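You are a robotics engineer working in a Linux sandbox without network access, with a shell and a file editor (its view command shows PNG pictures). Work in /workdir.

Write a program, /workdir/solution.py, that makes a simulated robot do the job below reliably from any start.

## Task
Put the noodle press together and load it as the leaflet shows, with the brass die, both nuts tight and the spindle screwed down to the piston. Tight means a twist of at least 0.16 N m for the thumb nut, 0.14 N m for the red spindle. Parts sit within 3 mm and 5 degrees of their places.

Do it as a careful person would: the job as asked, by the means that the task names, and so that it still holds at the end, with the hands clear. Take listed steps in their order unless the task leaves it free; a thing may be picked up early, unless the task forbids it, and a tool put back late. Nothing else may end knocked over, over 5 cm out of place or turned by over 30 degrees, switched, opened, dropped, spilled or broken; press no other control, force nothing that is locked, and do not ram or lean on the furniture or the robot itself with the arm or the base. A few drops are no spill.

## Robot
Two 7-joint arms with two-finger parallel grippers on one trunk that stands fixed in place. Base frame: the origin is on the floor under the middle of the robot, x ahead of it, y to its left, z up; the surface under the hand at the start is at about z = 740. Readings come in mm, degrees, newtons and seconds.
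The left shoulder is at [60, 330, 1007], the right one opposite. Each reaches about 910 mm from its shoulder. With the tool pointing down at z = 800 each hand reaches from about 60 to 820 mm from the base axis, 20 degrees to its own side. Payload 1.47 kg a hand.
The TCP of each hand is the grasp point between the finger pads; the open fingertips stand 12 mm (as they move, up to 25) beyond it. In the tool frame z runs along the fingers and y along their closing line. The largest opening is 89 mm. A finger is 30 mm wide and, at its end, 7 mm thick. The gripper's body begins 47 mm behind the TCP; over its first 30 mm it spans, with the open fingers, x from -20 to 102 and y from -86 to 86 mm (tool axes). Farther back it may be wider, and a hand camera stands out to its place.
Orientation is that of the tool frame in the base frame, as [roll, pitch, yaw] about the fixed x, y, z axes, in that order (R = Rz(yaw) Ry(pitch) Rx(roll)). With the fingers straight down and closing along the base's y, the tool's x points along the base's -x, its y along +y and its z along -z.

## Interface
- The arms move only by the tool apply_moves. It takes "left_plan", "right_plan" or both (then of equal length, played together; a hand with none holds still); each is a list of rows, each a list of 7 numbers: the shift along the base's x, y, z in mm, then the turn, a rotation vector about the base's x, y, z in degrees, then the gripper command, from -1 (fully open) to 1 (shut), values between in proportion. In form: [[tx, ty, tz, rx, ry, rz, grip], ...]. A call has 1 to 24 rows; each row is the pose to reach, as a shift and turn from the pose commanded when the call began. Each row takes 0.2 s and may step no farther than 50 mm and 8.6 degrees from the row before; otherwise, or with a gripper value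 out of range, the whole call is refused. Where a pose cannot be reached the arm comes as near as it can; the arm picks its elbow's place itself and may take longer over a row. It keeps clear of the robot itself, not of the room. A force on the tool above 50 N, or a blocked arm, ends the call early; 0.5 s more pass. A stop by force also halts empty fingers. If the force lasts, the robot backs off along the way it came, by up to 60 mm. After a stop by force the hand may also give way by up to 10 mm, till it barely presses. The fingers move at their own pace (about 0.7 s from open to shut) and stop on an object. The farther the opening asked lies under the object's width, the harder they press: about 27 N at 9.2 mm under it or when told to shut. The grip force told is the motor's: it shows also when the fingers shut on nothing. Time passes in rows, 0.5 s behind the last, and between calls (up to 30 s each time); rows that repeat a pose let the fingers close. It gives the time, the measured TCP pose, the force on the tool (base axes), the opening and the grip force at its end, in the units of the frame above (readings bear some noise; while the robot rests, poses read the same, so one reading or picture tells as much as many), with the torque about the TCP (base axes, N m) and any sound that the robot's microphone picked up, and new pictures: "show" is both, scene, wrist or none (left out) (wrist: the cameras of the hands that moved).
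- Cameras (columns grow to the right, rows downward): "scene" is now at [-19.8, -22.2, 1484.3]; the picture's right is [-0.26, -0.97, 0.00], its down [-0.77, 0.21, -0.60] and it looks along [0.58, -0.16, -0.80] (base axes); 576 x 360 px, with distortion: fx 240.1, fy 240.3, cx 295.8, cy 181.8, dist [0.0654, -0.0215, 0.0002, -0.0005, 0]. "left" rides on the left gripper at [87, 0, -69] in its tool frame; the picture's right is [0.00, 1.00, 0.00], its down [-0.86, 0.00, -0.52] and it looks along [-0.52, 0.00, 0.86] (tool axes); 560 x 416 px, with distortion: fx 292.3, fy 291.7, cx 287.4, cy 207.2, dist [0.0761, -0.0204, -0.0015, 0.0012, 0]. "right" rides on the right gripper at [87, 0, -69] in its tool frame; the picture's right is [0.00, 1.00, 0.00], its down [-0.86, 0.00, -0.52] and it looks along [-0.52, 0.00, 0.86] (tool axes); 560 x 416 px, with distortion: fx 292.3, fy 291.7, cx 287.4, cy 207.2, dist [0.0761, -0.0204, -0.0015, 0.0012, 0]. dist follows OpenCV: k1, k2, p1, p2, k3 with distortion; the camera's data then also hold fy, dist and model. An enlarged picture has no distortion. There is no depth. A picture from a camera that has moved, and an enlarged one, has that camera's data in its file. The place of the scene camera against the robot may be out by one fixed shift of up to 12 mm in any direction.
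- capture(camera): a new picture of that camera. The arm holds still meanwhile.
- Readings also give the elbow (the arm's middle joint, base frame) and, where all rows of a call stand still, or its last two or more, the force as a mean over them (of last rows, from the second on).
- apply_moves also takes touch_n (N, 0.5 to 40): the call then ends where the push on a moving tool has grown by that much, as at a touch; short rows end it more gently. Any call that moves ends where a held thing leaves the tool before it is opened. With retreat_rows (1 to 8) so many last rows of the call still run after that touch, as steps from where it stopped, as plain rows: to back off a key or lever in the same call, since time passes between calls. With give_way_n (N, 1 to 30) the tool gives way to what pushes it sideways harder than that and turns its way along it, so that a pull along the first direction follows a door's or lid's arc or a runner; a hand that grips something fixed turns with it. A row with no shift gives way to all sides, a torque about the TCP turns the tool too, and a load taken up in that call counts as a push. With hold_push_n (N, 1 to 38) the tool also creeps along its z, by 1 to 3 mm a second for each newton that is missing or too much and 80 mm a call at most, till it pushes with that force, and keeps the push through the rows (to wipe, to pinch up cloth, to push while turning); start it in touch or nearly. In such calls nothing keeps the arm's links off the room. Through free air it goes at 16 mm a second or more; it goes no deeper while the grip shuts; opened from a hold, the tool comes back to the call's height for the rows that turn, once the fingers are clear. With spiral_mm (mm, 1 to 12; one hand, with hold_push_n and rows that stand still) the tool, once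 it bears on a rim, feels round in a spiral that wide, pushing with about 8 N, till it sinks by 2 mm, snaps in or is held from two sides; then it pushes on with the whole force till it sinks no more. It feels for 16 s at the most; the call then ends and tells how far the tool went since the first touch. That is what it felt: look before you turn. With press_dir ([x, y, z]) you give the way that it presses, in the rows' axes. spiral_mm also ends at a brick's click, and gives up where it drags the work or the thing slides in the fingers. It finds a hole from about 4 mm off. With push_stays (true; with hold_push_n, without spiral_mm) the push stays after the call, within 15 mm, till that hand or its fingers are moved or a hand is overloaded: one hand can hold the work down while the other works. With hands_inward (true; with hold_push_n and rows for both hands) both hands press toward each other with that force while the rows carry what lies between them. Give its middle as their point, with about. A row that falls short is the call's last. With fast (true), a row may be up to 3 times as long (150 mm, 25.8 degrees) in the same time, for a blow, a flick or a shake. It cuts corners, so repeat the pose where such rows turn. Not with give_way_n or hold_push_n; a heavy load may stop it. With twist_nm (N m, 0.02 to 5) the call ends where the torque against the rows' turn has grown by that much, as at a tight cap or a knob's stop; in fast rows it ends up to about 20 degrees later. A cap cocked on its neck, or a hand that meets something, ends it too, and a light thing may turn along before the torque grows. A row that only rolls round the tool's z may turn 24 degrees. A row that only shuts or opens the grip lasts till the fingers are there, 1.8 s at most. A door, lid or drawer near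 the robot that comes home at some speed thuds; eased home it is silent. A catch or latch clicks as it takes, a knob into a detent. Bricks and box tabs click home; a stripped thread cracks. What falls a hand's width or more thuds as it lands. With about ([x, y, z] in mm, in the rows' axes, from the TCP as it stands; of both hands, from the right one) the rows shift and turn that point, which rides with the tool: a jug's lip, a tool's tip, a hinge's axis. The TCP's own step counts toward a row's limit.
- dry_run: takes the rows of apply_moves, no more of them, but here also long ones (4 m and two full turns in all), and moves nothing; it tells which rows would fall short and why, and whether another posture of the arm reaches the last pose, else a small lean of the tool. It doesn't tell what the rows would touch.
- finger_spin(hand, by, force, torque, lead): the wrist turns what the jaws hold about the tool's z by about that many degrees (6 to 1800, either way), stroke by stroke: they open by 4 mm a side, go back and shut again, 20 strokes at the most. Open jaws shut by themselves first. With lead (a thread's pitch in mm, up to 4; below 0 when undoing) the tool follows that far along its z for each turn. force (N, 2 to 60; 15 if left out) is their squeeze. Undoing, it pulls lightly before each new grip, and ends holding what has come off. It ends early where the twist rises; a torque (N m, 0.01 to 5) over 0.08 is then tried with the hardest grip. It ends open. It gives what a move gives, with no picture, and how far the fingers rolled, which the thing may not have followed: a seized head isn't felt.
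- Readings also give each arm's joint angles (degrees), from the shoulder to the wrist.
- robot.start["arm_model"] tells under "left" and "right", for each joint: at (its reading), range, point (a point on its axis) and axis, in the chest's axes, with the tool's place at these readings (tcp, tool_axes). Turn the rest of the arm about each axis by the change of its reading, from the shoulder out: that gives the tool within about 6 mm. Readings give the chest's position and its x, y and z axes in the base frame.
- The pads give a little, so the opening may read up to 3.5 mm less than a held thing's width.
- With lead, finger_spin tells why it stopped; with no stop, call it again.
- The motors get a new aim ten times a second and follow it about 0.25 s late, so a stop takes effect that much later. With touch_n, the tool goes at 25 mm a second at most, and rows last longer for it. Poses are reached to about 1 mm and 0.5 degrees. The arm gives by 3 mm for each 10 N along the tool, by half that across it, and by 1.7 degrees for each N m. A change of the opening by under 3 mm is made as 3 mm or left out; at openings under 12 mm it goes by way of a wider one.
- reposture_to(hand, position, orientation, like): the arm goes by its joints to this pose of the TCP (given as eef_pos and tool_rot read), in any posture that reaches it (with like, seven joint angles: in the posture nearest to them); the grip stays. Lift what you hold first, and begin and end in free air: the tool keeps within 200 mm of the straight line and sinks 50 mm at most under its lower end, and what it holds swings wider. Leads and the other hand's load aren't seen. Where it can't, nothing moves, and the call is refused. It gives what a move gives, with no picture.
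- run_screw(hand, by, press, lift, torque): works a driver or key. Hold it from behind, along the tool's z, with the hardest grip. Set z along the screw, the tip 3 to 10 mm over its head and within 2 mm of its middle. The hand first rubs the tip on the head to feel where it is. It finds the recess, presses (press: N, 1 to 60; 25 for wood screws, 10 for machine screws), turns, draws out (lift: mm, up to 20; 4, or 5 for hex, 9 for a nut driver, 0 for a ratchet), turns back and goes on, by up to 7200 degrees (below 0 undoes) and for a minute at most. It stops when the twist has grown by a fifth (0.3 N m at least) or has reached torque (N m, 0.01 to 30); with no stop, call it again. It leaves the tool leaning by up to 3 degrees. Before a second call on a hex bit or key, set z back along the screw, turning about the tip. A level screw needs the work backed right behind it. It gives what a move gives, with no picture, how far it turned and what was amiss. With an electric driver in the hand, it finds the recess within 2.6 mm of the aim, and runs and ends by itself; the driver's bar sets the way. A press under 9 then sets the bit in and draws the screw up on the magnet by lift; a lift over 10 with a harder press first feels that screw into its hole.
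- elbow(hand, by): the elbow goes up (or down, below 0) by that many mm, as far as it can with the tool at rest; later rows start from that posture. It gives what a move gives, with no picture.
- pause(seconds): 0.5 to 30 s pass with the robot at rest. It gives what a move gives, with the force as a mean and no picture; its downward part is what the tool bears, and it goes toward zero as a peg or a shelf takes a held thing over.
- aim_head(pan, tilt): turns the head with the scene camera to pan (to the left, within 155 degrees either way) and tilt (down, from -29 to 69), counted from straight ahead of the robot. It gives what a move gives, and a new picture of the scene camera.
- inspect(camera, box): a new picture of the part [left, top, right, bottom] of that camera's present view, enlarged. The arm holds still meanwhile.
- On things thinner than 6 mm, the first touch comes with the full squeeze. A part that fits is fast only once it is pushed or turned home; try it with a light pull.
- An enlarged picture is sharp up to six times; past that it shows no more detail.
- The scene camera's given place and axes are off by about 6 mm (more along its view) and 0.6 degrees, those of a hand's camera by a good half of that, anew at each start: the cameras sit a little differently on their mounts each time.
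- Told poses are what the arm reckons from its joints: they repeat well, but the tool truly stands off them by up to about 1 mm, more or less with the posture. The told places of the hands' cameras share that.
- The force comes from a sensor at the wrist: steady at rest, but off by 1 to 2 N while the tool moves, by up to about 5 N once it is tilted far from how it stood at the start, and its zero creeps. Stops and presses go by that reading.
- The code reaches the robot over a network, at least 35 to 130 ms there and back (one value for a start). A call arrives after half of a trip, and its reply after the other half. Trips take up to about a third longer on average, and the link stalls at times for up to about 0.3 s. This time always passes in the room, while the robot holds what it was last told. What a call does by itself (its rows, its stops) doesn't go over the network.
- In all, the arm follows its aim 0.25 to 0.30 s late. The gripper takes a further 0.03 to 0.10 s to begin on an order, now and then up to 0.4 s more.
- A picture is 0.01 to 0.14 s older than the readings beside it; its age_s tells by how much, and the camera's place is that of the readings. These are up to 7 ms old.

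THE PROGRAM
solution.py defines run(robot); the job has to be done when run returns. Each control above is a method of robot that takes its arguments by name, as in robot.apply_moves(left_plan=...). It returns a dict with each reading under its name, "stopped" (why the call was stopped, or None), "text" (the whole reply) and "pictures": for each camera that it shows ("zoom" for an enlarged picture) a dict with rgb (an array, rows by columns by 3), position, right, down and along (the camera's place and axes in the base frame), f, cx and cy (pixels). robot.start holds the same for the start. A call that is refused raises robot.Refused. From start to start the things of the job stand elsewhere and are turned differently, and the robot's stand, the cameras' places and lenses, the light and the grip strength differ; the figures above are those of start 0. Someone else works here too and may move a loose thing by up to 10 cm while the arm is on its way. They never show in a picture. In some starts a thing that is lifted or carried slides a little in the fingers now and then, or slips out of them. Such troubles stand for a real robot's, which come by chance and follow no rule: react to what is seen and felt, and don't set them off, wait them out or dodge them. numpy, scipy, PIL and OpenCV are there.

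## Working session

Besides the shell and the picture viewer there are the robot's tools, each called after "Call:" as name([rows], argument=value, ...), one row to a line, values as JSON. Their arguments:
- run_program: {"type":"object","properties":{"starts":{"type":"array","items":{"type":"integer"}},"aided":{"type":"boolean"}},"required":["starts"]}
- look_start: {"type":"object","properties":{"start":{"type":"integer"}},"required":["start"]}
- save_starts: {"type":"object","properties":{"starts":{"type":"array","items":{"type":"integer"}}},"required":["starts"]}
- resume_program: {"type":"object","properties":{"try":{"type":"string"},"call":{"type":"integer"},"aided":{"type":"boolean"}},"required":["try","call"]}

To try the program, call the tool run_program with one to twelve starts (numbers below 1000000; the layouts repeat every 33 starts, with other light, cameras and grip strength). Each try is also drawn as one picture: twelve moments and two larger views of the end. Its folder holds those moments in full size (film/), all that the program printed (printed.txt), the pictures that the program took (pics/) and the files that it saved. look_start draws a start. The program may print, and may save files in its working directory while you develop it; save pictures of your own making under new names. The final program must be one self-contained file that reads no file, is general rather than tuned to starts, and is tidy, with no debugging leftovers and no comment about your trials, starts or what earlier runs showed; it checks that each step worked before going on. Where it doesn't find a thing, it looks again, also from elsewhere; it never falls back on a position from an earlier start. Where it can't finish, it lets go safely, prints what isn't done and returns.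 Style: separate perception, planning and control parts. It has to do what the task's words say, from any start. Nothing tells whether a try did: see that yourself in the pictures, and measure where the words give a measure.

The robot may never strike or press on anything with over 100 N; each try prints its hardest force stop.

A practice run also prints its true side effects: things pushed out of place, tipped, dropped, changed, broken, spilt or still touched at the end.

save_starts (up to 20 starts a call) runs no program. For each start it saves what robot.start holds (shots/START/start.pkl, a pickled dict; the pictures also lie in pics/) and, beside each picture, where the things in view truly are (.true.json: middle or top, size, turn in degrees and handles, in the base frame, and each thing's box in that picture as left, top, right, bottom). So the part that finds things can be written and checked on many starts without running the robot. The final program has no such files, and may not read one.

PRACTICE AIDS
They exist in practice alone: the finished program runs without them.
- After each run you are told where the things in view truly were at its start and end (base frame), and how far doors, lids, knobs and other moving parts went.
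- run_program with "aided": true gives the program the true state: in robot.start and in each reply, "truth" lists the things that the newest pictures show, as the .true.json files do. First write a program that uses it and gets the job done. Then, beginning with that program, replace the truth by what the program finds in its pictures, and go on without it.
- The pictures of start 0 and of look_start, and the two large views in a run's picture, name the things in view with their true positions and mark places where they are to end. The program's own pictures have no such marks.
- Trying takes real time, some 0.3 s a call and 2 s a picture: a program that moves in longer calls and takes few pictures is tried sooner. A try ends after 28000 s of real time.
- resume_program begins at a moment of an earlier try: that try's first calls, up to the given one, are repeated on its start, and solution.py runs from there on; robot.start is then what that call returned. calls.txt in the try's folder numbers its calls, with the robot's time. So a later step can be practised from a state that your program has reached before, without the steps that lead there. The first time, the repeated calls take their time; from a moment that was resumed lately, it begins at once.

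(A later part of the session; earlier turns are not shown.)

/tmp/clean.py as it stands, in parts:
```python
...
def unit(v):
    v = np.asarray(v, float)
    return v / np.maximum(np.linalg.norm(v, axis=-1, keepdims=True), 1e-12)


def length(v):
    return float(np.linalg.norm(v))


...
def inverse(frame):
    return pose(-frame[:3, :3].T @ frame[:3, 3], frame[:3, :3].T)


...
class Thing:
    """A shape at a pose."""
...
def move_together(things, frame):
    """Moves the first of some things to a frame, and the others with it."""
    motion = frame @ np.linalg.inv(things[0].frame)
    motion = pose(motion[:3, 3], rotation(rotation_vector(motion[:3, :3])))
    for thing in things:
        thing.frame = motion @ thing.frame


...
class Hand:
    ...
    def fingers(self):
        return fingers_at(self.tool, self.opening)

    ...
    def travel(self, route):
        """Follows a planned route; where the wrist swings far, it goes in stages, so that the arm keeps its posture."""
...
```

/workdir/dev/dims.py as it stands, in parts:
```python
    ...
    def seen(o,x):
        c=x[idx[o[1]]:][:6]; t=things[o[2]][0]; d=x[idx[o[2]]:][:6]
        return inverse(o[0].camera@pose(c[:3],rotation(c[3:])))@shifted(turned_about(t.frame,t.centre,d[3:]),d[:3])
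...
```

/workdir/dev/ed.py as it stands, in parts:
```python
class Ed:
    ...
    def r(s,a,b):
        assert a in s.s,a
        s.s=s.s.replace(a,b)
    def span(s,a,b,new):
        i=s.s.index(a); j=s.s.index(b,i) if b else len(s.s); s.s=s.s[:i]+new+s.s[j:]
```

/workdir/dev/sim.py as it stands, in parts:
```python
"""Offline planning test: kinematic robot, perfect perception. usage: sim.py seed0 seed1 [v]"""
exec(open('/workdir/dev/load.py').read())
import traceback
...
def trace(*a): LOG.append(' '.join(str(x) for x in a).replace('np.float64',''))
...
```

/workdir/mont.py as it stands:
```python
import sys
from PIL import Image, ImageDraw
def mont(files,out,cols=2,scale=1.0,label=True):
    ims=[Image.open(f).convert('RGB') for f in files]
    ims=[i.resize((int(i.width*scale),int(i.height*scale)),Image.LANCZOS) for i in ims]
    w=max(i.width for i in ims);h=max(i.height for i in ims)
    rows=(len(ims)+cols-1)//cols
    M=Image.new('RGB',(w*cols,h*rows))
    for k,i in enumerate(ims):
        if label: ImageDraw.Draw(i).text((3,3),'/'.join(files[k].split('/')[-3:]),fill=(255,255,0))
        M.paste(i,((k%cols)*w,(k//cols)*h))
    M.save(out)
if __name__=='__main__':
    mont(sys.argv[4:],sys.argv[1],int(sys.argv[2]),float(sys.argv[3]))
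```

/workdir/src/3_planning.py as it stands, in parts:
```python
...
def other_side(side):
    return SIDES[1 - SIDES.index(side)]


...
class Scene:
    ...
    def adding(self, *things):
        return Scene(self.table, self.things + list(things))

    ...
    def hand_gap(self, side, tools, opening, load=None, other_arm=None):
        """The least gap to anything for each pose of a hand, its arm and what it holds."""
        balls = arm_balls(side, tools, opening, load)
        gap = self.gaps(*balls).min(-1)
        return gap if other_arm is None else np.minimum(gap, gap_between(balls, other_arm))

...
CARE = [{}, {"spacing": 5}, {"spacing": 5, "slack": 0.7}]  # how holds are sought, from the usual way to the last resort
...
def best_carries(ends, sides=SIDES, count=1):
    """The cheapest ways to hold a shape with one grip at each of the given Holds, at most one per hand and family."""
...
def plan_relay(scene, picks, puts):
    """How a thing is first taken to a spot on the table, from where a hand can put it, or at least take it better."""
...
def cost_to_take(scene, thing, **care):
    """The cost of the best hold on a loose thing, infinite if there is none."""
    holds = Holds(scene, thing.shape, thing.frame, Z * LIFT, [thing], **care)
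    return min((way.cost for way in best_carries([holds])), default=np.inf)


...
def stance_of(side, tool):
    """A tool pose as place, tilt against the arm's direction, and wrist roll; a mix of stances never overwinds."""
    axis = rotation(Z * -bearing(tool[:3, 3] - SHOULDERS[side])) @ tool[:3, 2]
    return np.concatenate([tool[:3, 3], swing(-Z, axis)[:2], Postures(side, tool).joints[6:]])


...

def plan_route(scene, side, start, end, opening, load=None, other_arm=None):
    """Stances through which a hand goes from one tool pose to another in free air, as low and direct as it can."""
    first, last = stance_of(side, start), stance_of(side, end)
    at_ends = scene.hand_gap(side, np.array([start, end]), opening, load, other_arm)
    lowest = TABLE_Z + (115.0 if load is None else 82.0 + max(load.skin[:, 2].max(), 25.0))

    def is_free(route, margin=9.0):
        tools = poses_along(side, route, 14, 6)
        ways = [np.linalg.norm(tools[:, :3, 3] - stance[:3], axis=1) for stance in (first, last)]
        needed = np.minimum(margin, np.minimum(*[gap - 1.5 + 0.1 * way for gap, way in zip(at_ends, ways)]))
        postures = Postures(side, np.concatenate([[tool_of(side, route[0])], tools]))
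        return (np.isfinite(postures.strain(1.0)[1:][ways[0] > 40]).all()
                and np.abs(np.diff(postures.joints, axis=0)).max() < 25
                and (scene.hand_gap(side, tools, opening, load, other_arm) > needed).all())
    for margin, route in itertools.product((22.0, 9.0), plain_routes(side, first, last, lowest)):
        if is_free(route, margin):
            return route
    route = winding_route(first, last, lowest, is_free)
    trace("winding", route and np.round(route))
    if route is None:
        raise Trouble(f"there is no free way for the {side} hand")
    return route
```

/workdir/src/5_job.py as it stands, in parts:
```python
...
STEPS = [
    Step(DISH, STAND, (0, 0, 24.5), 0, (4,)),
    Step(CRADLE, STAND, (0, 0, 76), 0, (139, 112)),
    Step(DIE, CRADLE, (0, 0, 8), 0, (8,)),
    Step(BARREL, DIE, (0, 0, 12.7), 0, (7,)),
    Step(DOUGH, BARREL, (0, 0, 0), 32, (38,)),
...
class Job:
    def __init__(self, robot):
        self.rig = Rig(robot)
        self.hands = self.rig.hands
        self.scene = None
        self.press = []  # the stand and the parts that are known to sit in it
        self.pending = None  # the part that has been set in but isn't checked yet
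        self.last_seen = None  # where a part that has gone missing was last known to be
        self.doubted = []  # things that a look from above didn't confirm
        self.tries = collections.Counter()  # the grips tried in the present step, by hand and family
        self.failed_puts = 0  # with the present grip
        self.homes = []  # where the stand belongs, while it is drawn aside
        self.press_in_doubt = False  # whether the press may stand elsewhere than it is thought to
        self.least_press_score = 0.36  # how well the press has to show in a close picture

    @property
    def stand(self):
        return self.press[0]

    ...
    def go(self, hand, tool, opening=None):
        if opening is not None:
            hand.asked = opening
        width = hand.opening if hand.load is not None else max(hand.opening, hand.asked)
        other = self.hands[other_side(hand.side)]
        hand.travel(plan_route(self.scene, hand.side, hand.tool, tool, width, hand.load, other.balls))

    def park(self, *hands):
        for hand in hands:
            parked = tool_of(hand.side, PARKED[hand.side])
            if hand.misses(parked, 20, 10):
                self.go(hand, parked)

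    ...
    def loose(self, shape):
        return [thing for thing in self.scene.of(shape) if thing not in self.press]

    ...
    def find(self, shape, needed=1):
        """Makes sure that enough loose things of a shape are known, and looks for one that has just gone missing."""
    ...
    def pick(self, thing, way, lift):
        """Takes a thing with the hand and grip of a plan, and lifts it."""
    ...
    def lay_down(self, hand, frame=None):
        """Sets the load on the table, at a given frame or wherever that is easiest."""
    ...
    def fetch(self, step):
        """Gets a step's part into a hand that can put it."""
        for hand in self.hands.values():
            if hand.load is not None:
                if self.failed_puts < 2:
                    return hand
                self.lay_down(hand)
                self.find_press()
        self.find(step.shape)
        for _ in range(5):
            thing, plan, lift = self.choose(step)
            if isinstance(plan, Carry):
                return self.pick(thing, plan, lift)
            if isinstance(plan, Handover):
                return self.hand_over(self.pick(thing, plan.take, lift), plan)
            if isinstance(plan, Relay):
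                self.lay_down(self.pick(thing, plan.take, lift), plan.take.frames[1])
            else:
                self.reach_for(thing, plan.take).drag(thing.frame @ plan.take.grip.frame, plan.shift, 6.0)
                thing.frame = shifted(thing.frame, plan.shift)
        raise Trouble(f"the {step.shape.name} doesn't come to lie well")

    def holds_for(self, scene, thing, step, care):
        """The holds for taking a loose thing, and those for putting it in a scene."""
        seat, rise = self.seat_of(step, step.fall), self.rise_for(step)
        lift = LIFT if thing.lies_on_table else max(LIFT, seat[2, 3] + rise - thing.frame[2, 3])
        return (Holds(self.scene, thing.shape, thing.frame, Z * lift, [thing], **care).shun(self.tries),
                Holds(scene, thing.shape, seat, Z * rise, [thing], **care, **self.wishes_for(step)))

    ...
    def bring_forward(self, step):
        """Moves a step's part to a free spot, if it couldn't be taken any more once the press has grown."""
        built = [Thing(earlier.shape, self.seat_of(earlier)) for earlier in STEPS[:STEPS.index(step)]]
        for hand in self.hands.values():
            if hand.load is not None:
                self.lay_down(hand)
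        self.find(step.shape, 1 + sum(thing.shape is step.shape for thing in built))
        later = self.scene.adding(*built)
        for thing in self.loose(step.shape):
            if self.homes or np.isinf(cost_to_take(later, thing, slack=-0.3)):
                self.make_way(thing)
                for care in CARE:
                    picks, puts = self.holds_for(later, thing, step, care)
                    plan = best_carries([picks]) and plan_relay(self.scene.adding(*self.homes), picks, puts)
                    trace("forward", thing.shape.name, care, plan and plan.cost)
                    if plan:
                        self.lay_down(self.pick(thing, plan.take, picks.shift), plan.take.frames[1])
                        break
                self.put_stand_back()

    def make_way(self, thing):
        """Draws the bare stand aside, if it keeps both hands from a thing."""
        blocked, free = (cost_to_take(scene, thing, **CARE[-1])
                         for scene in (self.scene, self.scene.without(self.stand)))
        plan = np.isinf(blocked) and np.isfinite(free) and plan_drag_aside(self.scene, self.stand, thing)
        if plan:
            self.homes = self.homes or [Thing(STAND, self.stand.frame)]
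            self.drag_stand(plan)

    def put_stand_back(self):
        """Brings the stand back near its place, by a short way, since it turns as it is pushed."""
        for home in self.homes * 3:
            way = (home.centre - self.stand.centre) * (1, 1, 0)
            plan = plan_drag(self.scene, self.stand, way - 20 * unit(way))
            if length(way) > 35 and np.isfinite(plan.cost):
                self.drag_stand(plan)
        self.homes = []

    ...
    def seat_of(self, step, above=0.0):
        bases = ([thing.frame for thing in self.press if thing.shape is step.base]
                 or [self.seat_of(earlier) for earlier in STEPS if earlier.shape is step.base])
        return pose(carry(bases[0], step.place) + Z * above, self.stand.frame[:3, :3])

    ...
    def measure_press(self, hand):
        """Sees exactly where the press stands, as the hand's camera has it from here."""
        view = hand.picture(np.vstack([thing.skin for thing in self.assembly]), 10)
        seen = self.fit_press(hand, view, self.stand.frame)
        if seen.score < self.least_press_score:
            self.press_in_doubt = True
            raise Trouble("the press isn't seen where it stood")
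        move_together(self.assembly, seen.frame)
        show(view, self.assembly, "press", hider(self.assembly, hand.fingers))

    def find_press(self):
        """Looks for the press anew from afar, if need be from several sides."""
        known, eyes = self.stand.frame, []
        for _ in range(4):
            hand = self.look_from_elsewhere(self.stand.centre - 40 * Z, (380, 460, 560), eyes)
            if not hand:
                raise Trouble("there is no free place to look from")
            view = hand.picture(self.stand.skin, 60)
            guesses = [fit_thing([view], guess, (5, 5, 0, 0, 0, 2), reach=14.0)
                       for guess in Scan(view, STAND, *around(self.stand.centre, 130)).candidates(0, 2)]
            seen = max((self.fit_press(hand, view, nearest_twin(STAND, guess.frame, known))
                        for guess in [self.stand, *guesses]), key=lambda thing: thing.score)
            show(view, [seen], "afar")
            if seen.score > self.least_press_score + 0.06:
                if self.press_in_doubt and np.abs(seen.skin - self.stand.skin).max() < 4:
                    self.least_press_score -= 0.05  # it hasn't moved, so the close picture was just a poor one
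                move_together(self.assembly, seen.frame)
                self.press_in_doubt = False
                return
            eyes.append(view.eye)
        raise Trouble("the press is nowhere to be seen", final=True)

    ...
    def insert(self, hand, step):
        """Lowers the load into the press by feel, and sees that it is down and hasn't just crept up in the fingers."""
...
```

```bash
cd /workdir && cat > /tmp/e.py <<'EOF'
import sys; sys.path.insert(0,'/workdir/dev')
from ed import Ed
with Ed('src/3_planning.py') as e:
    e.r('''def plan_route(scene, side, start, end, opening, load=None, other_arm=None):
    """Stances through which a hand goes from one tool pose to another in free air, as low and direct as it can."""
    first, last = stance_of(side, start), stance_of(side, end)
    at_ends = scene.hand_gap(side, np.array([start, end]), opening, load, other_arm)
''','''def plan_route(scene, side, start, end, openings, load=None, other_arm=None):
    """Stances through which a hand goes from one tool pose to another, as low and direct as it can.

    The way is free for each of the given openings of the fingers.
    """
    def gaps_at(tools):
        return np.min([scene.hand_gap(side, tools, opening, load, other_arm) for opening in openings], axis=0)
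    first, last, at_ends = stance_of(side, start), stance_of(side, end), gaps_at(np.array([start, end]))
''')
    e.r('''(scene.hand_gap(side, tools, opening, load, other_arm) > needed).all())''','''(gaps_at(tools) > needed).all())''')
with Ed('src/5_job.py') as e:
    e.span('''        width = hand.opening if hand.load''','''    def park(''','''        change = 0.0 if hand.load is not None else hand.asked - hand.opening  # the fingers move on the way
        openings = hand.opening + np.linspace(change, 0, 1 + math.ceil((abs(change) - 2) / 40))
        other = self.hands[other_side(hand.side)]
        hand.travel(plan_route(self.scene, hand.side, hand.tool, tool, openings, hand.load, other.balls))

''')
    e.r('''        self.least_press_score = 0.36  # how well the press has to show in a close picture
''','')
    e.r('seen.score < self.least_press_score:','seen.score < 0.3:')
    e.span('''            if seen.score > self.least_press_score + 0.06:''','''                move_together(self.assembly, seen.frame)
                self.press_in''','''            if seen.score > 0.36:
''')
    e.span('''        built = [Thing(earlier.shape, self.seat_of(earlier))''','''    def make_way(''','''        for hand in self.hands.values():
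            if hand.load is not None:
                self.lay_down(hand)
        homeward = (self.homes or self.press)[0].frame @ inverse(self.stand.frame)
        built = [Thing(earlier.shape, homeward @ self.seat_of(earlier)) for earlier in STEPS[:STEPS.index(step)]]
        self.find(step.shape, 1 + sum(thing.shape is step.shape for thing in built))
        for thing in self.loose(step.shape):
            later = self.scene.adding(*self.homes, *built)
            if np.isinf(cost_to_take(later, thing, slack=-0.3)):
                self.make_way(thing)
                for care in CARE:
                    picks, puts = self.holds_for(later, thing, step, care)
                    plan = best_carries([picks]) and plan_relay(self.scene.adding(*self.homes), picks, puts)
                    trace("forward", thing.shape.name, care, plan and plan.cost)
                    if plan:
                        self.lay_down(self.pick(thing, plan.take, picks.shift), plan.take.frames[1])
                        break
        self.put_stand_back()

''')
    e.r('''way - 20 * unit(way))
            if length(way) > 35 and''','''way - 30 * unit(way))
            if length(way) > 44 and''')
EOF
python3 /tmp/e.py && python3 dev/final.py /tmp/clean.py; grep -n "plan_route" dev/*.py | grep -v sol_ | cut -c1-150; cat dev/kin.py | head -40; for r in runs/046* runs/051*; do echo $r $(grep -c reposture $r/calls.txt) $(grep -c " J " $r/log.txt); done; grep " J " runs/051_start111/log.txt | cut -c1-220 | head
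```

```text
undefined set()
2884 lines, longest 120 over 120: 0 over 140: 0
SHOULDER={'left':np.array([60.,330,1007]),'right':np.array([60.,-330,1007])}
SGN={'left':np.array([-1,1,-1,1,-1,1,-1.]),'right':np.ones(7)}
LIM=np.array([[-175,175],[-116,118],[-175,175],[-3,181],[-175,175],[-95,178],[-175,175.]])
def fk(h,q):
    q=np.array(q,float)*SGN[h]
    R=Rz(q[0])@Ry(q[1])@Rz(q[2]); E=SHOULDER[h]+R@[52.5,0,293]
    R=R@Ry(q[3]); W=E+R@[-77.5,0,342.5]
    R=R@Rz(q[4])@Ry(q[5]); P=W+R@[-76,0,247]
    return P,R@Rz(q[6]+180),E,W
def ik_all(h,p,R,q7=np.arange(-174,175,2.)):
    "all postures; returns q (n,7), elbow(n,3), W"
    a=np.radians(q7+180); c,s=np.cos(a)[:,None],np.sin(a)[:,None]
    x6=c*R[:,0]-s*R[:,1]; y6=s*R[:,0]+c*R[:,1]; z6=R[:,2]
    W=p+76*x6-247*z6-SHOULDER[h]; d=np.linalg.norm(W,axis=1); u=W/d[:,None]
    L1,L2=np.hypot(52.5,293),np.hypot(77.5,342.5); b1,b2=np.arctan2(52.5,293),np.arctan2(77.5,342.5)
    with np.errstate(invalid='ignore'):
        bend=np.arccos((d*d-L1*L1-L2*L2)/(2*L1*L2)); q4=bend+b1+b2
        # S->W in forearm frame
        wx=-77.5+52.5*np.cos(q4)-293*np.sin(q4); wz=342.5+52.5*np.sin(q4)+293*np.cos(q4)
        ux,uz=(u*x6).sum(1),u@z6; m=np.hypot(ux,uz); base=np.arctan2(-ux,uz); off=np.arccos(wz/d/m)
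    out=[]
    for sg in (1,-1):
        q6=base+sg*off
        z5=np.cos(q6)[:,None]*z6-np.sin(q6)[:,None]*x6; x5=np.cross(y6,z5)
        x4=(W-wz[:,None]*z5)/wx[:,None]; y4=np.cross(z5,x4)
        q5=np.arctan2((x5*y4).sum(1),(x5*x4).sum(1))
        z3=np.cos(q4)[:,None]*z5-np.sin(q4)[:,None]*x4; x3=np.cross(y4,z3)
        E=SHOULDER[h]+52.5*x3+293*z3
        for s2 in (1,-1):
            q2=s2*np.arccos(np.clip(z3[:,2],-1,1)); q1=np.arctan2(s2*z3[:,1],s2*z3[:,0]); q3=np.arctan2(s2*y4[:,2],-s2*x3[:,2])
            q=np.degrees(np.stack([q1,q2,q3,q4,q5,q6,np.radians(q7)],1)); q[:,5]=(q[:,5]+180)%360-180
            out.append(np.hstack([q*SGN[h],E,W+SHOULDER[h]]))
    o=np.vstack(out); o=o[np.isfinite(o).all(1)]
    o=o[((o[:,:7]>LIM[:,0])&(o[:,:7]<LIM[:,1])).all(1)]
    return o[:,:7],o[:,7:10],o[:,10:]
def natural(h,p,R):
    q,E,W=ik_all(h,np.array(p,float),R)
    if not len(q): return None
    cost=(q[:,2]/60)**2+(q[:,4]/60)**2+(np.maximum(abs(q[:,6])-140,0)/10)**2+(np.maximum(abs(q[:,0])-100,0)/20)**2
    return q[cost.argmin()]
runs/046_start106 8 12
runs/046_start109 17 177
runs/046_start200 17 7
runs/046_start201 13 5
runs/046_start202 15 19
runs/046_start203 10 13
runs/046_start204 17 153
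runs/046_start205 9 2
runs/051_start111 16 151
runs/051_start121 20 196
runs/051_start206 10 2
runs/051_start207 37 19
[1 6s]    J r [ 452. -300. 1205.   -0.   -0.  -45.] q [ 61. -16. -44.  88. -12. 103. -34.] nat [  4. -11.  -0.  89.  -0. 102. -45.] elbow [  69. -389. 1299.] [  57. -330. 1305.]
[2 8s]    J r [ 430. -300. 1230.   -0.   -0.   -0.] q [ 53. -16. -37.  85. -10. 108.  10.] nat [  5. -12.  -0.  85.  -0. 107.  -0.] elbow [  60. -383. 1300.] [  49. -331. 1304.]
[4 15s]    J l [ 428.  335. 1199.   -0.   -0.   49.] q [ 42. -20. -31.  94. -10. 102. -39.] nat [ -1. -16.   0.  95.   0. 101. -49.] elbow [  36.  388. 1298.] [  30.  330. 1303.]
[5 18s]    J l [ 430.  400. 1230.   -0.    0.    0.] q [ 28. -14. -31.  85.  -7. 107.   7.] nat [-11. -11.   0.  85.   0. 107.  -0.] elbow [  50.  366. 1302.] [  54.  329. 1305.]
[22 60s]    J l [ 696.   49. 1010.   -9.  -17.   11.] q [ -2.  36.  34.  71. -12.  60.   1.] nat [ 21.  32.  -0.  71.  11.  60. -11.] elbow [ 269.  306. 1218.] [ 247.  258. 1227.]
[322 592s]    J r [ 430. -300. 1230.    0.   -0.    0.] q [ 42. -15. -29.  86.  -7. 107.   8.] nat [  5. -12.  -0.  86.   0. 107.   0.] elbow [  55. -368. 1302.] [  49. -331. 1304.]
[333 613s]    J l [601.  42. 979.   0.   0.  90.] q [  4.  32.  34.  76. -18.  77. -80.] nat [ 28.  29.  -0.  76.  -0.  75. -90.] elbow [ 251.  286. 1231.] [ 225.  242. 1239.]
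[334 614s]    J l [601.  42. 979.   0.   0.  90.] q [  4.  32.  34.  76. -18.  77. -80.] nat [ 28.  29.  -0.  76.  -0.  75. -90.] elbow [ 251.  286. 1231.] [ 224.  242. 1239.]
[335 615s]    J l [601.  42. 979.   0.   0.  90.] q [  4.  32.  34.  76. -18.  77. -80.] nat [ 28.  29.  -0.  76.  -0.  75. -90.] elbow [ 251.  286. 1231.] [ 224.  242. 1239.]
[336 616s]    J l [601.  42. 979.   0.   0.  90.] q [  4.  32.  34.  76. -18.  77. -80.] nat [ 28.  29.  -0.  76.  -0.  75. -90.] elbow [ 251.  286. 1231.] [ 224.  242. 1239.]
```

```bash
cd /workdir && export OMP_NUM_THREADS=1 && (python3 dev/sim.py "[9,39,5,3,0,1,2,4]" > /tmp/s1.txt 2>&1 & python3 dev/sim.py "[19,28,38,40,48,50,51,52,53,54]" > /tmp/s2.txt 2>&1; wait); cut -c1-200 /tmp/s1.txt /tmp/s2.txt; python3 dev/final.py && cp solution.py dev/sol_052.py && cp -r src dev/src_052 && diff dev/sol_046.py solution.py | grep -c '^[<>]'
```

```text
9 ok cpu 68 t 366 wind 0 over 0 {} 
39 ok cpu 38 t 312 wind 0 over 0 {} 
5 ok cpu 40 t 280 wind 0 over 0 {} 
3 ok cpu 20 t 246 wind 0 over 0 {} 
0 ok cpu 23 t 252 wind 0 over 0 {} 
1 ok cpu 19 t 265 wind 0 over 0 {} 
2 ok cpu 21 t 272 wind 0 over 0 {} 
4 ok cpu 26 t 244 wind 0 over 0 {} 
19 ok cpu 37 t 282 wind 0 over 0 {} 
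28 ok cpu 29 t 279 wind 0 over 0 {} 
38 ok cpu 29 t 277 wind 0 over 0 {} 
40 ok cpu 27 t 236 wind 1 over 0 {} 
48 ok cpu 26 t 272 wind 0 over 0 {} 
50 ok cpu 23 t 262 wind 0 over 0 {} 
51 ok cpu 22 t 252 wind 0 over 0 {} 
52 ok cpu 36 t 308 wind 0 over 0 {} 
53 ok cpu 23 t 261 wind 0 over 0 {} 
54 ok cpu 20 t 255 wind 0 over 0 {} 
undefined set()
2884 lines, longest 120 over 120: 0 over 140: 0
200
```

Call:
run_program(starts=[123,124,125,126,127,128,129,130,131,132,133,134])

```text
start 123: the program ran to its end; ended at 1135 s after 621 calls; force stops 0; side effects: none; picture: runs/052_start123/film.png
truly, at the start (base frame, mm): noodle press stand middle [541.0, -46.0, 847.0], turned 6.0 degrees; noodle dish middle [650.0, 146.0, 759.0], turned -178.0 degrees; wooden cradle middle [632.0, 344.0, 748.0], turned -94.0 degrees; brass die middle [513.0, 304.0, 750.0], turned -137.0 degrees; steel barrel middle [472.0, 110.0, 775.0], turned 35.0 degrees; rice dough middle [626.0, -155.0, 766.0], turned 99.0 degrees; piston middle [870.0, -135.0, 757.0], turned 164.0 degrees; cross bar middle [594.0, -303.0, 749.0], turned -92.0 degrees; thumb nut middle [452.0, -235.0, 748.0], turned 38.0 degrees; thumb nut middle [445.0, -325.0, 748.0], turned -112.0 degrees; red spindle middle [711.0, -54.0, 756.0], turned 126.0 degrees; dough board middle [512.0, -354.0, 742.0], turned -89.0 degrees; spindle rest middle [692.0, -335.0, 755.0], turned -89.0 degrees; slotted steel die middle [489.0, 395.0, 750.0], turned -89.0 degrees
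truly, at the end (base frame, mm): noodle press stand middle [541.0, -46.0, 847.0], turned 6.0 degrees; noodle dish middle [541.0, -46.0, 783.0], turned 174.0 degrees; wooden cradle middle [541.0, -46.0, 824.0], turned -174.0 degrees; brass die middle [541.0, -45.0, 834.0], turned -171.0 degrees; steel barrel middle [541.0, -46.0, 872.0], turned 31.0 degrees; rice dough middle [541.0, -44.0, 863.0], turned 111.0 degrees; piston middle [542.0, -45.0, 907.0], turned 140.0 degrees; cross bar middle [542.0, -45.0, 936.0], turned -174.0 degrees; thumb nut middle [621.0, -37.0, 950.0], turned -70.0 degrees; thumb nut middle [462.0, -55.0, 950.0], turned -50.0 degrees; red spindle middle [542.0, -45.0, 957.0], turned -14.0 degrees
the thumb nut is tight at 0.32 N m
the thumb nut is tight at 0.33 N m
the spindle is tight at 0.63 N m
the press is put together and loaded

start 124: the program ran to its end; ended at 1277 s after 684 calls; force stops 0; side effects: none; picture: runs/052_start124/film.png
truly, at the start (base frame, mm): noodle press stand middle [567.0, -95.0, 847.0], turned -83.0 degrees; noodle dish middle [443.0, 118.0, 759.0], turned -89.0 degrees; wooden cradle middle [629.0, 161.0, 748.0], turned 134.0 degrees; brass die middle [449.0, 275.0, 750.0], turned -97.0 degrees; steel barrel middle [734.0, -272.0, 775.0], turned -39.0 degrees; rice dough middle [302.0, -461.0, 766.0], turned 96.0 degrees; piston middle [359.0, -95.0, 757.0], turned 147.0 degrees; cross bar middle [474.0, -366.0, 749.0], turned -105.0 degrees; thumb nut middle [329.0, -253.0, 748.0], turned -45.0 degrees; thumb nut middle [687.0, -339.0, 748.0], turned -160.0 degrees; red spindle middle [370.0, -202.0, 756.0], turned -110.0 degrees; spindle rest middle [530.0, -405.0,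 755.0], turned -103.0 degrees; dough board middle [351.0, -381.0, 742.0], turned -103.0 degrees
truly, at the end (base frame, mm): noodle press stand middle [566.0, -95.0, 847.0], turned -83.0 degrees; noodle dish middle [567.0, -96.0, 783.0], turned -159.0 degrees; wooden cradle middle [567.0, -95.0, 824.0], turned 97.0 degrees; brass die middle [567.0, -94.0, 834.0], turned -125.0 degrees; steel barrel middle [567.0, -94.0, 872.0], turned 17.0 degrees; piston middle [567.0, -94.0, 907.0], turned 129.0 degrees; cross bar middle [567.0, -94.0, 936.0], turned -83.0 degrees; thumb nut middle [557.0, -15.0, 950.0], turned -22.0 degrees; thumb nut middle [576.0, -174.0, 950.0], turned -122.0 degrees; red spindle middle [567.0, -94.0, 957.0], turned -168.0 degrees
setback: the barrel slipped in the right hand
setback: the dough slipped in the right hand
setback: the cross bar lies differently than seen before
the thumb nut is tight at 0.32 N m
setback: the fingers didn't close on the thumb nut
setback: the thumb nut lies differently than seen before
the thumb nut is tight at 0.29 N m
the spindle is tight at 0.52 N m
the press is put together and loaded

start 125: the program ran to its end; ended at 1173 s after 665 calls; force stops 0; side effects: none; picture: runs/052_start125/film.png
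truly, at the start (base frame, mm): noodle press stand middle [521.0, -72.0, 847.0], turned -97.0 degrees; noodle dish middle [499.0, 151.0, 759.0], turned -56.0 degrees; wooden cradle middle [627.0, 201.0, 748.0], turned -95.0 degrees; brass die middle [716.0, 56.0, 750.0], turned -12.0 degrees; steel barrel middle [480.0, -263.0, 775.0], turned 31.0 degrees; rice dough middle [451.0, -334.0, 766.0], turned -100.0 degrees; piston middle [362.0, -441.0, 757.0], turned -51.0 degrees; cross bar middle [655.0, -345.0, 749.0], turned 164.0 degrees; thumb nut middle [403.0, -270.0, 748.0], turned -154.0 degrees; thumb nut middle [685.0, -84.0, 748.0], turned -59.0 degrees; red spindle middle [536.0, -416.0, 756.0], turned 118.0 degrees; dough board middle [439.0, -455.0, 742.0], turned -96.0 degrees; spindle rest middle [619.0, -459.0, 755.0], turned -96.0 degrees; slotted steel die middle [511.0, 291.0, 750.0], turned -96.0 degrees; noodle press leaflet middle [888.0, 19.0, 873.0], turned -102.0 degrees
truly, at the end (base frame, mm): noodle press stand middle [521.0, -72.0, 847.0], turned -97.0 degrees; noodle dish middle [520.0, -72.0, 783.0], turned -137.0 degrees; wooden cradle middle [521.0, -72.0, 824.0], turned -97.0 degrees; brass die middle [521.0, -73.0, 834.0], turned -33.0 degrees; steel barrel middle [521.0, -72.0, 872.0], turned 54.0 degrees; piston middle [521.0, -72.0, 908.0], turned -4.0 degrees; cross bar middle [521.0, -72.0, 936.0], turned -97.0 degrees; thumb nut middle [511.0, -152.0, 950.0], turned 141.0 degrees; thumb nut middle [530.0, 7.0, 950.0], turned -30.0 degrees; red spindle middle [521.0, -72.0, 957.0], turned 102.0 degrees
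the thumb nut is tight at 0.29 N m
the thumb nut is tight at 0.29 N m
setback: the spindle slipped in the right hand
the spindle is tight at 0.49 N m
the press is put together and loaded

start 126: the program ran to its end; ended at 1317 s after 742 calls; force stops 0; side effects: none; picture: runs/052_start126/film.png
truly, at the start (base frame, mm): noodle press stand middle [610.0, 62.0, 847.0], turned -33.0 degrees; noodle dish middle [470.0, 256.0, 759.0], turned -85.0 degrees; wooden cradle middle [580.0, 405.0, 748.0], turned 97.0 degrees; brass die middle [693.0, 269.0, 750.0], turned 104.0 degrees; steel barrel middle [562.0, -154.0, 775.0], turned -166.0 degrees; rice dough middle [557.0, -410.0, 766.0], turned 126.0 degrees; piston middle [697.0, -115.0, 757.0], turned -29.0 degrees; cross bar middle [643.0, -273.0, 749.0], turned -82.0 degrees; thumb nut middle [775.0, -197.0, 748.0], turned -93.0 degrees; thumb nut middle [919.0, -280.0, 748.0], turned -147.0 degrees; red spindle middle [446.0, -137.0, 756.0], turned 164.0 degrees; dough board middle [575.0, -355.0, 742.0], turned -92.0 degrees; spindle rest middle [718.0, -300.0, 755.0], turned -85.0 degrees; slotted steel die middle [465.0, 415.0, 750.0], turned -85.0 degrees
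truly, at the end (base frame, mm): noodle press stand middle [610.0, 62.0, 847.0], turned -33.0 degrees; noodle dish middle [611.0, 62.0, 783.0], turned -135.0 degrees; wooden cradle middle [611.0, 62.0, 824.0], turned 147.0 degrees; brass die middle [611.0, 62.0, 834.0], turned 105.0 degrees; steel barrel middle [610.0, 62.0, 872.0], turned -127.0 degrees; rice dough middle [612.0, 60.0, 863.0], turned 99.0 degrees; piston middle [611.0, 62.0, 908.0], turned -7.0 degrees; cross bar middle [610.0, 63.0, 936.0], turned -33.0 degrees; thumb nut middle [543.0, 106.0, 950.0], turned -111.0 degrees; thumb nut middle [677.0, 18.0, 950.0], turned 80.0 degrees; red spindle middle [610.0, 63.0, 957.0], turned -39.0 degrees
the thumb nut is tight at 0.32 N m
the thumb nut is tight at 0.37 N m
setback: the spindle lies differently than seen before
the spindle is tight at 0.34 N m
the press is put together and loaded

start 127: the program ran to its end; ended at 1192 s after 642 calls; force stops 0; side effects: press dough broken; picture: runs/052_start127/film.png
truly, at the start (base frame, mm): noodle press stand middle [496.0, 160.0, 847.0], turned 102.0 degrees; noodle dish middle [401.0, 433.0, 759.0], turned -27.0 degrees; wooden cradle middle [556.0, 451.0, 748.0], turned 94.0 degrees; brass die middle [633.0, 280.0, 750.0], turned -20.0 degrees; steel barrel middle [493.0, -278.0, 775.0], turned -34.0 degrees; rice dough middle [720.0, 160.0, 766.0], turned -174.0 degrees; piston middle [393.0, 94.0, 757.0], turned -116.0 degrees; cross bar middle [564.0, -141.0, 749.0], turned 87.0 degrees; thumb nut middle [687.0, 37.0, 748.0], turned -149.0 degrees; thumb nut middle [433.0, -54.0, 748.0], turned 51.0 degrees; red spindle middle [826.0, -70.0, 756.0], turned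 75.0 degrees; dough board middle [477.0, -157.0, 742.0], turned -81.0 degrees; spindle rest middle [653.0, -115.0, 755.0], turned -81.0 degrees
truly, at the end (base frame, mm): noodle press stand middle [496.0, 160.0, 847.0], turned 102.0 degrees; noodle dish middle [496.0, 161.0, 783.0], turned -68.0 degrees; wooden cradle middle [496.0, 160.0, 824.0], turned -78.0 degrees; brass die middle [497.0, 161.0, 834.0], turned -52.0 degrees; steel barrel middle [497.0, 161.0, 872.0], turned 97.0 degrees; rice dough middle [498.0, 164.0, 863.0], turned 176.0 degrees; piston middle [497.0, 161.0, 907.0], turned -109.0 degrees; cross bar middle [497.0, 161.0, 936.0], turned 102.0 degrees; thumb nut middle [480.0, 239.0, 950.0], turned -172.0 degrees; thumb nut middle [513.0, 82.0, 950.0], turned 78.0 degrees; red spindle middle [497.0, 161.0, 958.0], turned -178.0 degrees
setback: the fingers met something on their way to the brass die
setback: the brass die lies differently than seen before
the thumb nut is tight at 0.29 N m
the thumb nut is tight at 0.28 N m
setback: the spindle lies differently than seen before
the spindle is tight at 0.28 N m
the press is put together and loaded

start 128: the program ran to its end; ended at 1171 s after 641 calls; force stops 0; side effects: none; picture: runs/052_start128/film.png
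truly, at the start (base frame, mm): noodle press stand middle [559.0, 168.0, 847.0], turned 17.0 degrees; noodle dish middle [354.0, 326.0, 759.0], turned 131.0 degrees; wooden cradle middle [533.0, 359.0, 748.0], turned 75.0 degrees; brass die middle [419.0, -15.0, 750.0], turned -168.0 degrees; steel barrel middle [551.0, -148.0, 775.0], turned -147.0 degrees; rice dough middle [442.0, -167.0, 766.0], turned -120.0 degrees; piston middle [769.0, -32.0, 757.0], turned -66.0 degrees; cross bar middle [647.0, -103.0, 749.0], turned -79.0 degrees; thumb nut middle [562.0, 9.0, 748.0], turned -142.0 degrees; thumb nut middle [808.0, -197.0, 748.0], turned 80.0 degrees; red spindle middle [674.0, -414.0, 756.0], turned -13.0 degrees; dough board middle [505.0, -298.0, 742.0], turned -78.0 degrees; spindle rest middle [678.0, -245.0, 755.0], turned -78.0 degrees; slotted steel die middle [341.0, 434.0, 750.0], turned -78.0 degrees
truly, at the end (base frame, mm): noodle press stand middle [559.0, 168.0, 847.0], turned 17.0 degrees; noodle dish middle [559.0, 168.0, 783.0], turned -170.0 degrees; wooden cradle middle [559.0, 167.0, 824.0], turned 17.0 degrees; brass die middle [559.0, 167.0, 834.0], turned -149.0 degrees; steel barrel middle [559.0, 168.0, 872.0], turned -120.0 degrees; rice dough middle [559.0, 166.0, 863.0], turned -97.0 degrees; piston middle [559.0, 168.0, 907.0], turned -49.0 degrees; cross bar middle [560.0, 168.0, 936.0], turned 17.0 degrees; thumb nut middle [635.0, 191.0, 950.0], turned -115.0 degrees; thumb nut middle [482.0, 145.0, 950.0], turned 95.0 degrees; red spindle middle [560.0, 168.0, 957.0], turned -23.0 degrees
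setback: the fingers didn't close on the cross bar
setback: the cross bar lies differently than seen before
the thumb nut is tight at 0.32 N m
the thumb nut is tight at 0.28 N m
the spindle is tight at 0.45 N m
the press is put together and loaded

start 129: the program ran to its end; ended at 1126 s after 623 calls; force stops 0; side effects: none; picture: runs/052_start129/film.png
truly, at the start (base frame, mm): noodle press stand middle [558.0, 143.0, 847.0], turned -174.0 degrees; noodle dish middle [345.0, 239.0, 759.0], turned -10.0 degrees; wooden cradle middle [584.0, 342.0, 748.0], turned 87.0 degrees; brass die middle [425.0, 374.0, 750.0], turned 82.0 degrees; steel barrel middle [405.0, -111.0, 775.0], turned 54.0 degrees; rice dough middle [348.0, 45.0, 766.0], turned 116.0 degrees; piston middle [378.0, -197.0, 757.0], turned -85.0 degrees; cross bar middle [504.0, -117.0, 749.0], turned 112.0 degrees; thumb nut middle [450.0, 35.0, 748.0], turned 73.0 degrees; thumb nut middle [420.0, -24.0, 748.0], turned -175.0 degrees; red spindle middle [705.0, -84.0, 756.0], turned -169.0 degrees; dough board middle [432.0, -279.0, 742.0], turned -88.0 degrees; spindle rest middle [611.0, -259.0, 755.0], turned -88.0 degrees; slotted steel die middle [407.0, 471.0, 750.0], turned -88.0 degrees
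truly, at the end (base frame, mm): noodle press stand middle [558.0, 143.0, 847.0], turned -174.0 degrees; noodle dish middle [558.0, 143.0, 783.0], turned 57.0 degrees; wooden cradle middle [558.0, 143.0, 824.0], turned 6.0 degrees; brass die middle [558.0, 144.0, 834.0], turned 58.0 degrees; steel barrel middle [558.0, 143.0, 872.0], turned 70.0 degrees; rice dough middle [558.0, 144.0, 863.0], turned 145.0 degrees; piston middle [559.0, 143.0, 907.0], turned -39.0 degrees; cross bar middle [559.0, 143.0, 936.0], turned -174.0 degrees; thumb nut middle [638.0, 152.0, 950.0], turned 133.0 degrees; thumb nut middle [478.0, 135.0, 950.0], turned -147.0 degrees; red spindle middle [559.0, 143.0, 957.0], turned -93.0 degrees
setback: the thumb nut slipped in the left hand
the thumb nut is tight at 0.30 N m
the thumb nut is tight at 0.32 N m
the spindle is tight at 0.29 N m
the press is put together and loaded

start 130: the program ran to its end; ended at 1327 s after 696 calls; force stops 0; side effects: none; picture: runs/052_start130/film.png
truly, at the start (base frame, mm): noodle press stand middle [507.0, 79.0, 847.0], turned -149.0 degrees; noodle dish middle [433.0, 268.0, 759.0], turned -56.0 degrees; wooden cradle middle [584.0, 361.0, 748.0], turned -92.0 degrees; brass die middle [442.0, 376.0, 750.0], turned -88.0 degrees; steel barrel middle [342.0, -287.0, 775.0], turned 62.0 degrees; rice dough middle [735.0, -249.0, 766.0], turned 117.0 degrees; piston middle [421.0, -195.0, 757.0], turned -11.0 degrees; cross bar middle [546.0, -393.0, 749.0], turned 6.0 degrees; thumb nut middle [506.0, -203.0, 748.0], turned 13.0 degrees; thumb nut middle [593.0, -97.0, 748.0], turned -49.0 degrees; red spindle middle [446.0, -91.0, 756.0], turned -24.0 degrees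; dough board middle [436.0, -285.0, 742.0], turned -91.0 degrees; spindle rest middle [616.0, -273.0, 755.0], turned -91.0 degrees
truly, at the end (base frame, mm): noodle press stand middle [507.0, 79.0, 847.0], turned -149.0 degrees; noodle dish middle [506.0, 79.0, 783.0], turned -31.0 degrees; wooden cradle middle [507.0, 79.0, 824.0], turned -149.0 degrees; brass die middle [508.0, 79.0, 834.0], turned -102.0 degrees; steel barrel middle [507.0, 79.0, 872.0], turned 138.0 degrees; rice dough middle [509.0, 80.0, 863.0], turned 163.0 degrees; piston middle [507.0, 78.0, 907.0], turned 19.0 degrees; cross bar middle [508.0, 79.0, 936.0], turned 31.0 degrees; thumb nut middle [438.0, 37.0, 950.0], turned 53.0 degrees; thumb nut middle [575.0, 120.0, 950.0], turned -25.0 degrees; red spindle middle [508.0, 79.0, 958.0], turned -131.0 degrees
the thumb nut is tight at 0.30 N m
the thumb nut is tight at 0.24 N m
setback: the spindle isn't where it was seen
the spindle is tight at 0.28 N m
the press is put together and loaded

start 131: the program ran to its end; ended at 1246 s after 655 calls; force stops 0; side effects: none; picture: runs/052_start131/film.png
truly, at the start (base frame, mm): noodle press stand middle [501.0, 130.0, 847.0], turned -79.0 degrees; noodle dish middle [490.0, 375.0, 759.0], turned -8.0 degrees; wooden cradle middle [626.0, 217.0, 748.0], turned 112.0 degrees; brass die middle [369.0, 170.0, 750.0], turned -33.0 degrees; steel barrel middle [369.0, 22.0, 775.0], turned -112.0 degrees; rice dough middle [376.0, -75.0, 766.0], turned -148.0 degrees; piston middle [470.0, -342.0, 757.0], turned 102.0 degrees; cross bar middle [608.0, -64.0, 749.0], turned 44.0 degrees; thumb nut middle [660.0, 54.0, 748.0], turned -63.0 degrees; thumb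 nut middle [390.0, 97.0, 748.0], turned -154.0 degrees; red spindle middle [731.0, -320.0, 756.0], turned 29.0 degrees; dough board middle [470.0, -246.0, 742.0], turned -80.0 degrees; spindle rest middle [645.0, -200.0, 755.0], turned -80.0 degrees
truly, at the end (base frame, mm): noodle press stand middle [501.0, 130.0, 847.0], turned -79.0 degrees; noodle dish middle [501.0, 129.0, 783.0], turned -69.0 degrees; wooden cradle middle [502.0, 130.0, 824.0], turned 101.0 degrees; brass die middle [502.0, 129.0, 834.0], turned -36.0 degrees; steel barrel middle [502.0, 129.0, 872.0], turned -102.0 degrees; rice dough middle [501.0, 127.0, 863.0], turned -110.0 degrees; piston middle [502.0, 129.0, 907.0], turned 68.0 degrees; cross bar middle [502.0, 129.0, 936.0], turned -79.0 degrees; thumb nut middle [517.0, 51.0, 950.0], turned -61.0 degrees; thumb nut middle [486.0, 208.0, 950.0], turned -113.0 degrees; red spindle middle [502.0, 129.0, 957.0], turned -75.0 degrees
setback: the cross bar slipped in the left hand
the thumb nut is tight at 0.28 N m
the thumb nut is tight at 0.35 N m
setback: the spindle lies differently than seen before
the spindle is tight at 0.31 N m
the press is put together and loaded

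start 132: the program ran to its end; ended at 1178 s after 623 calls; force stops 0; side effects: none; picture: runs/052_start132/film.png
truly, at the start (base frame, mm): noodle press stand middle [527.0, -68.0, 847.0], turned -38.0 degrees; noodle dish middle [409.0, 132.0, 759.0], turned -108.0 degrees; wooden cradle middle [597.0, 170.0, 748.0], turned 113.0 degrees; brass die middle [427.0, 242.0, 750.0], turned -3.0 degrees; steel barrel middle [350.0, 17.0, 775.0], turned -12.0 degrees; rice dough middle [606.0, -266.0, 766.0], turned 71.0 degrees; piston middle [326.0, -216.0, 757.0], turned -176.0 degrees; cross bar middle [430.0, -273.0, 749.0], turned -83.0 degrees; thumb nut middle [457.0, -500.0, 748.0], turned -42.0 degrees; thumb nut middle [326.0, -95.0, 748.0], turned -90.0 degrees; red spindle middle [296.0, -316.0, 756.0], turned 177.0 degrees; spindle rest middle [504.0, -440.0, 755.0], turned -100.0 degrees; dough board middle [325.0, -423.0, 742.0], turned -100.0 degrees; slotted steel die middle [451.0, 316.0, 750.0], turned -100.0 degrees
truly, at the end (base frame, mm): noodle press stand middle [527.0, -68.0, 847.0], turned -38.0 degrees; noodle dish middle [527.0, -68.0, 783.0], turned -85.0 degrees; wooden cradle middle [527.0, -68.0, 824.0], turned 143.0 degrees; brass die middle [527.0, -67.0, 834.0], turned -50.0 degrees; steel barrel middle [527.0, -68.0, 872.0], turned -44.0 degrees; rice dough middle [526.0, -68.0, 863.0], turned 84.0 degrees; piston middle [527.0, -68.0, 907.0], turned -153.0 degrees; cross bar middle [527.0, -69.0, 936.0], turned 143.0 degrees; thumb nut middle [590.0, -117.0, 950.0], turned 54.0 degrees; thumb nut middle [463.0, -19.0, 950.0], turned -63.0 degrees; red spindle middle [527.0, -69.0, 957.0],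 turned -138.0 degrees
the thumb nut is tight at 0.30 N m
the thumb nut is tight at 0.35 N m
the spindle is tight at 0.37 N m
the press is put together and loaded

start 133: the program ran to its end; ended at 1207 s after 655 calls; force stops 0; side effects: none; picture: runs/052_start133/film.png
truly, at the start (base frame, mm): noodle press stand middle [629.0, -6.0, 847.0], turned -89.0 degrees; noodle dish middle [601.0, 199.0, 759.0], turned 17.0 degrees; wooden cradle middle [783.0, 218.0, 748.0], turned 76.0 degrees; brass die middle [582.0, 326.0, 750.0], turned 0.0 degrees; steel barrel middle [747.0, -302.0, 775.0], turned 0.0 degrees; rice dough middle [490.0, -331.0, 771.0], turned -49.0 degrees; piston middle [475.0, -95.0, 757.0], turned 19.0 degrees; cross bar middle [592.0, -252.0, 749.0], turned -101.0 degrees; thumb nut middle [450.0, -179.0, 748.0], turned -20.0 degrees; thumb nut middle [725.0, -166.0, 748.0], turned 46.0 degrees; red spindle middle [576.0, -433.0, 756.0], turned -29.0 degrees; dough board middle [469.0, -354.0, 742.0], turned -91.0 degrees; spindle rest middle [653.0, -350.0, 755.0], turned -100.0 degrees; slotted steel die middle [598.0, 406.0, 750.0], turned -100.0 degrees
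truly, at the end (base frame, mm): noodle press stand middle [629.0, -6.0, 847.0], turned -89.0 degrees; noodle dish middle [630.0, -6.0, 783.0], turned -53.0 degrees; wooden cradle middle [629.0, -7.0, 824.0], turned 91.0 degrees; brass die middle [629.0, -7.0, 834.0], turned -79.0 degrees; steel barrel middle [630.0, -7.0, 872.0], turned 47.0 degrees; rice dough middle [631.0, -8.0, 863.0], turned -91.0 degrees; piston middle [630.0, -6.0, 908.0], turned -54.0 degrees; cross bar middle [629.0, -6.0, 936.0], turned -89.0 degrees; thumb nut middle [631.0, -86.0, 950.0], turned 27.0 degrees; thumb nut middle [627.0, 73.0, 950.0], turned -20.0 degrees; red spindle middle [629.0, -6.0, 957.0], turned -114.0 degrees
the thumb nut is tight at 0.36 N m
the thumb nut is tight at 0.32 N m
the spindle is tight at 0.37 N m
the press is put together and loaded

start 134: the program ran to its end; ended at 1182 s after 645 calls; force stops 0; side effects: none; picture: runs/052_start134/film.png
truly, at the start (base frame, mm): noodle press stand middle [438.0, 118.0, 847.0], turned -88.0 degrees; noodle dish middle [374.0, 312.0, 759.0], turned 36.0 degrees; wooden cradle middle [554.0, 432.0, 748.0], turned 163.0 degrees; brass die middle [339.0, 453.0, 750.0], turned 48.0 degrees; steel barrel middle [610.0, -70.0, 775.0], turned 127.0 degrees; rice dough middle [372.0, -166.0, 769.0], turned -141.0 degrees; piston middle [565.0, 114.0, 757.0], turned 43.0 degrees; cross bar middle [496.0, -150.0, 749.0], turned -85.0 degrees; thumb nut middle [331.0, 42.0, 748.0], turned 12.0 degrees; thumb nut middle [759.0, -64.0, 748.0], turned 71.0 degrees; red spindle middle [650.0, -250.0, 756.0], turned 62.0 degrees; dough board middle [387.0, -114.0, 742.0], turned -74.0 degrees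; spindle rest middle [601.0, -165.0, 755.0], turned -86.0 degrees
truly, at the end (base frame, mm): noodle press stand middle [438.0, 118.0, 847.0], turned -89.0 degrees; noodle dish middle [437.0, 118.0, 783.0], turned 15.0 degrees; wooden cradle middle [438.0, 117.0, 824.0], turned 91.0 degrees; brass die middle [438.0, 118.0, 834.0], turned -26.0 degrees; steel barrel middle [438.0, 118.0, 872.0], turned 148.0 degrees; piston middle [439.0, 118.0, 908.0], turned 45.0 degrees; cross bar middle [438.0, 117.0, 936.0], turned -89.0 degrees; thumb nut middle [436.0, 198.0, 950.0], turned 51.0 degrees; thumb nut middle [440.0, 38.0, 950.0], turned 100.0 degrees; red spindle middle [438.0, 117.0, 957.0], turned -89.0 degrees
the thumb nut is tight at 0.29 N m
the thumb nut is tight at 0.32 N m
the spindle is tight at 0.37 N m
the press is put together and loaded
```

```bash
cd /workdir && grep -n inspect runs/052_start127/calls.txt | awk -F: '{print $1}' | tr '\n' ' '; echo; ls runs/052_start127/pics/*_zoom.png | xargs -n1 basename | cut -d_ -f1 | sort -n | tr '\n' ' '; echo; F=$(ls runs/052_start127/pics/*_zoom.png | sort -t/ -k4 -n | sed -n 49,68p); echo $F; python3 mont.py /tmp/a.png 5 0.55 $F
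```

```text
7 10 12 14 17 21 24 26 30 34 35 36 37 38 39 40 43 50 53 54 59 62 63 67 74 78 79 88 91 92 94 99 100 101 103 110 112 113 123 126 127 130 137 141 142 147 150 151 155 166 168 169 174 177 178 180 187 189 190 197 198 200 207 209 210 218 221 222 224 231 234 235 242 259 260 362 363 365 372 375 376 381 398 399 502 503 506 513 515 522 524 531 535 536 548 564 565 640 641 
009 013 016 018 022 027 032 035 040 045 046 047 048 049 050 051 055 063 067 068 074 077 078 083 091 096 097 108 111 112 115 120 121 122 125 132 135 136 146 150 151 154 162 167 168 173 176 177 182 194 196 197 203 206 207 209 217 219 220 227 228 231 238 240 241 250 253 254 256 264 267 268 275 294 295 404 405 407 414 417 418 424 441 442 550 551 554 561 563 571 573 580 584 585 597 614 615 692 693 
runs/052_start127/pics/182_zoom.png runs/052_start127/pics/194_zoom.png runs/052_start127/pics/196_zoom.png runs/052_start127/pics/197_zoom.png runs/052_start127/pics/203_zoom.png runs/052_start127/pics/206_zoom.png runs/052_start127/pics/207_zoom.png runs/052_start127/pics/209_zoom.png runs/052_start127/pics/217_zoom.png runs/052_start127/pics/219_zoom.png runs/052_start127/pics/220_zoom.png runs/052_start127/pics/227_zoom.png runs/052_start127/pics/228_zoom.png runs/052_start127/pics/231_zoom.png runs/052_start127/pics/238_zoom.png runs/052_start127/pics/240_zoom.png runs/052_start127/pics/241_zoom.png runs/052_start127/pics/250_zoom.png runs/052_start127/pics/253_zoom.png runs/052_start127/pics/254_zoom.png
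```

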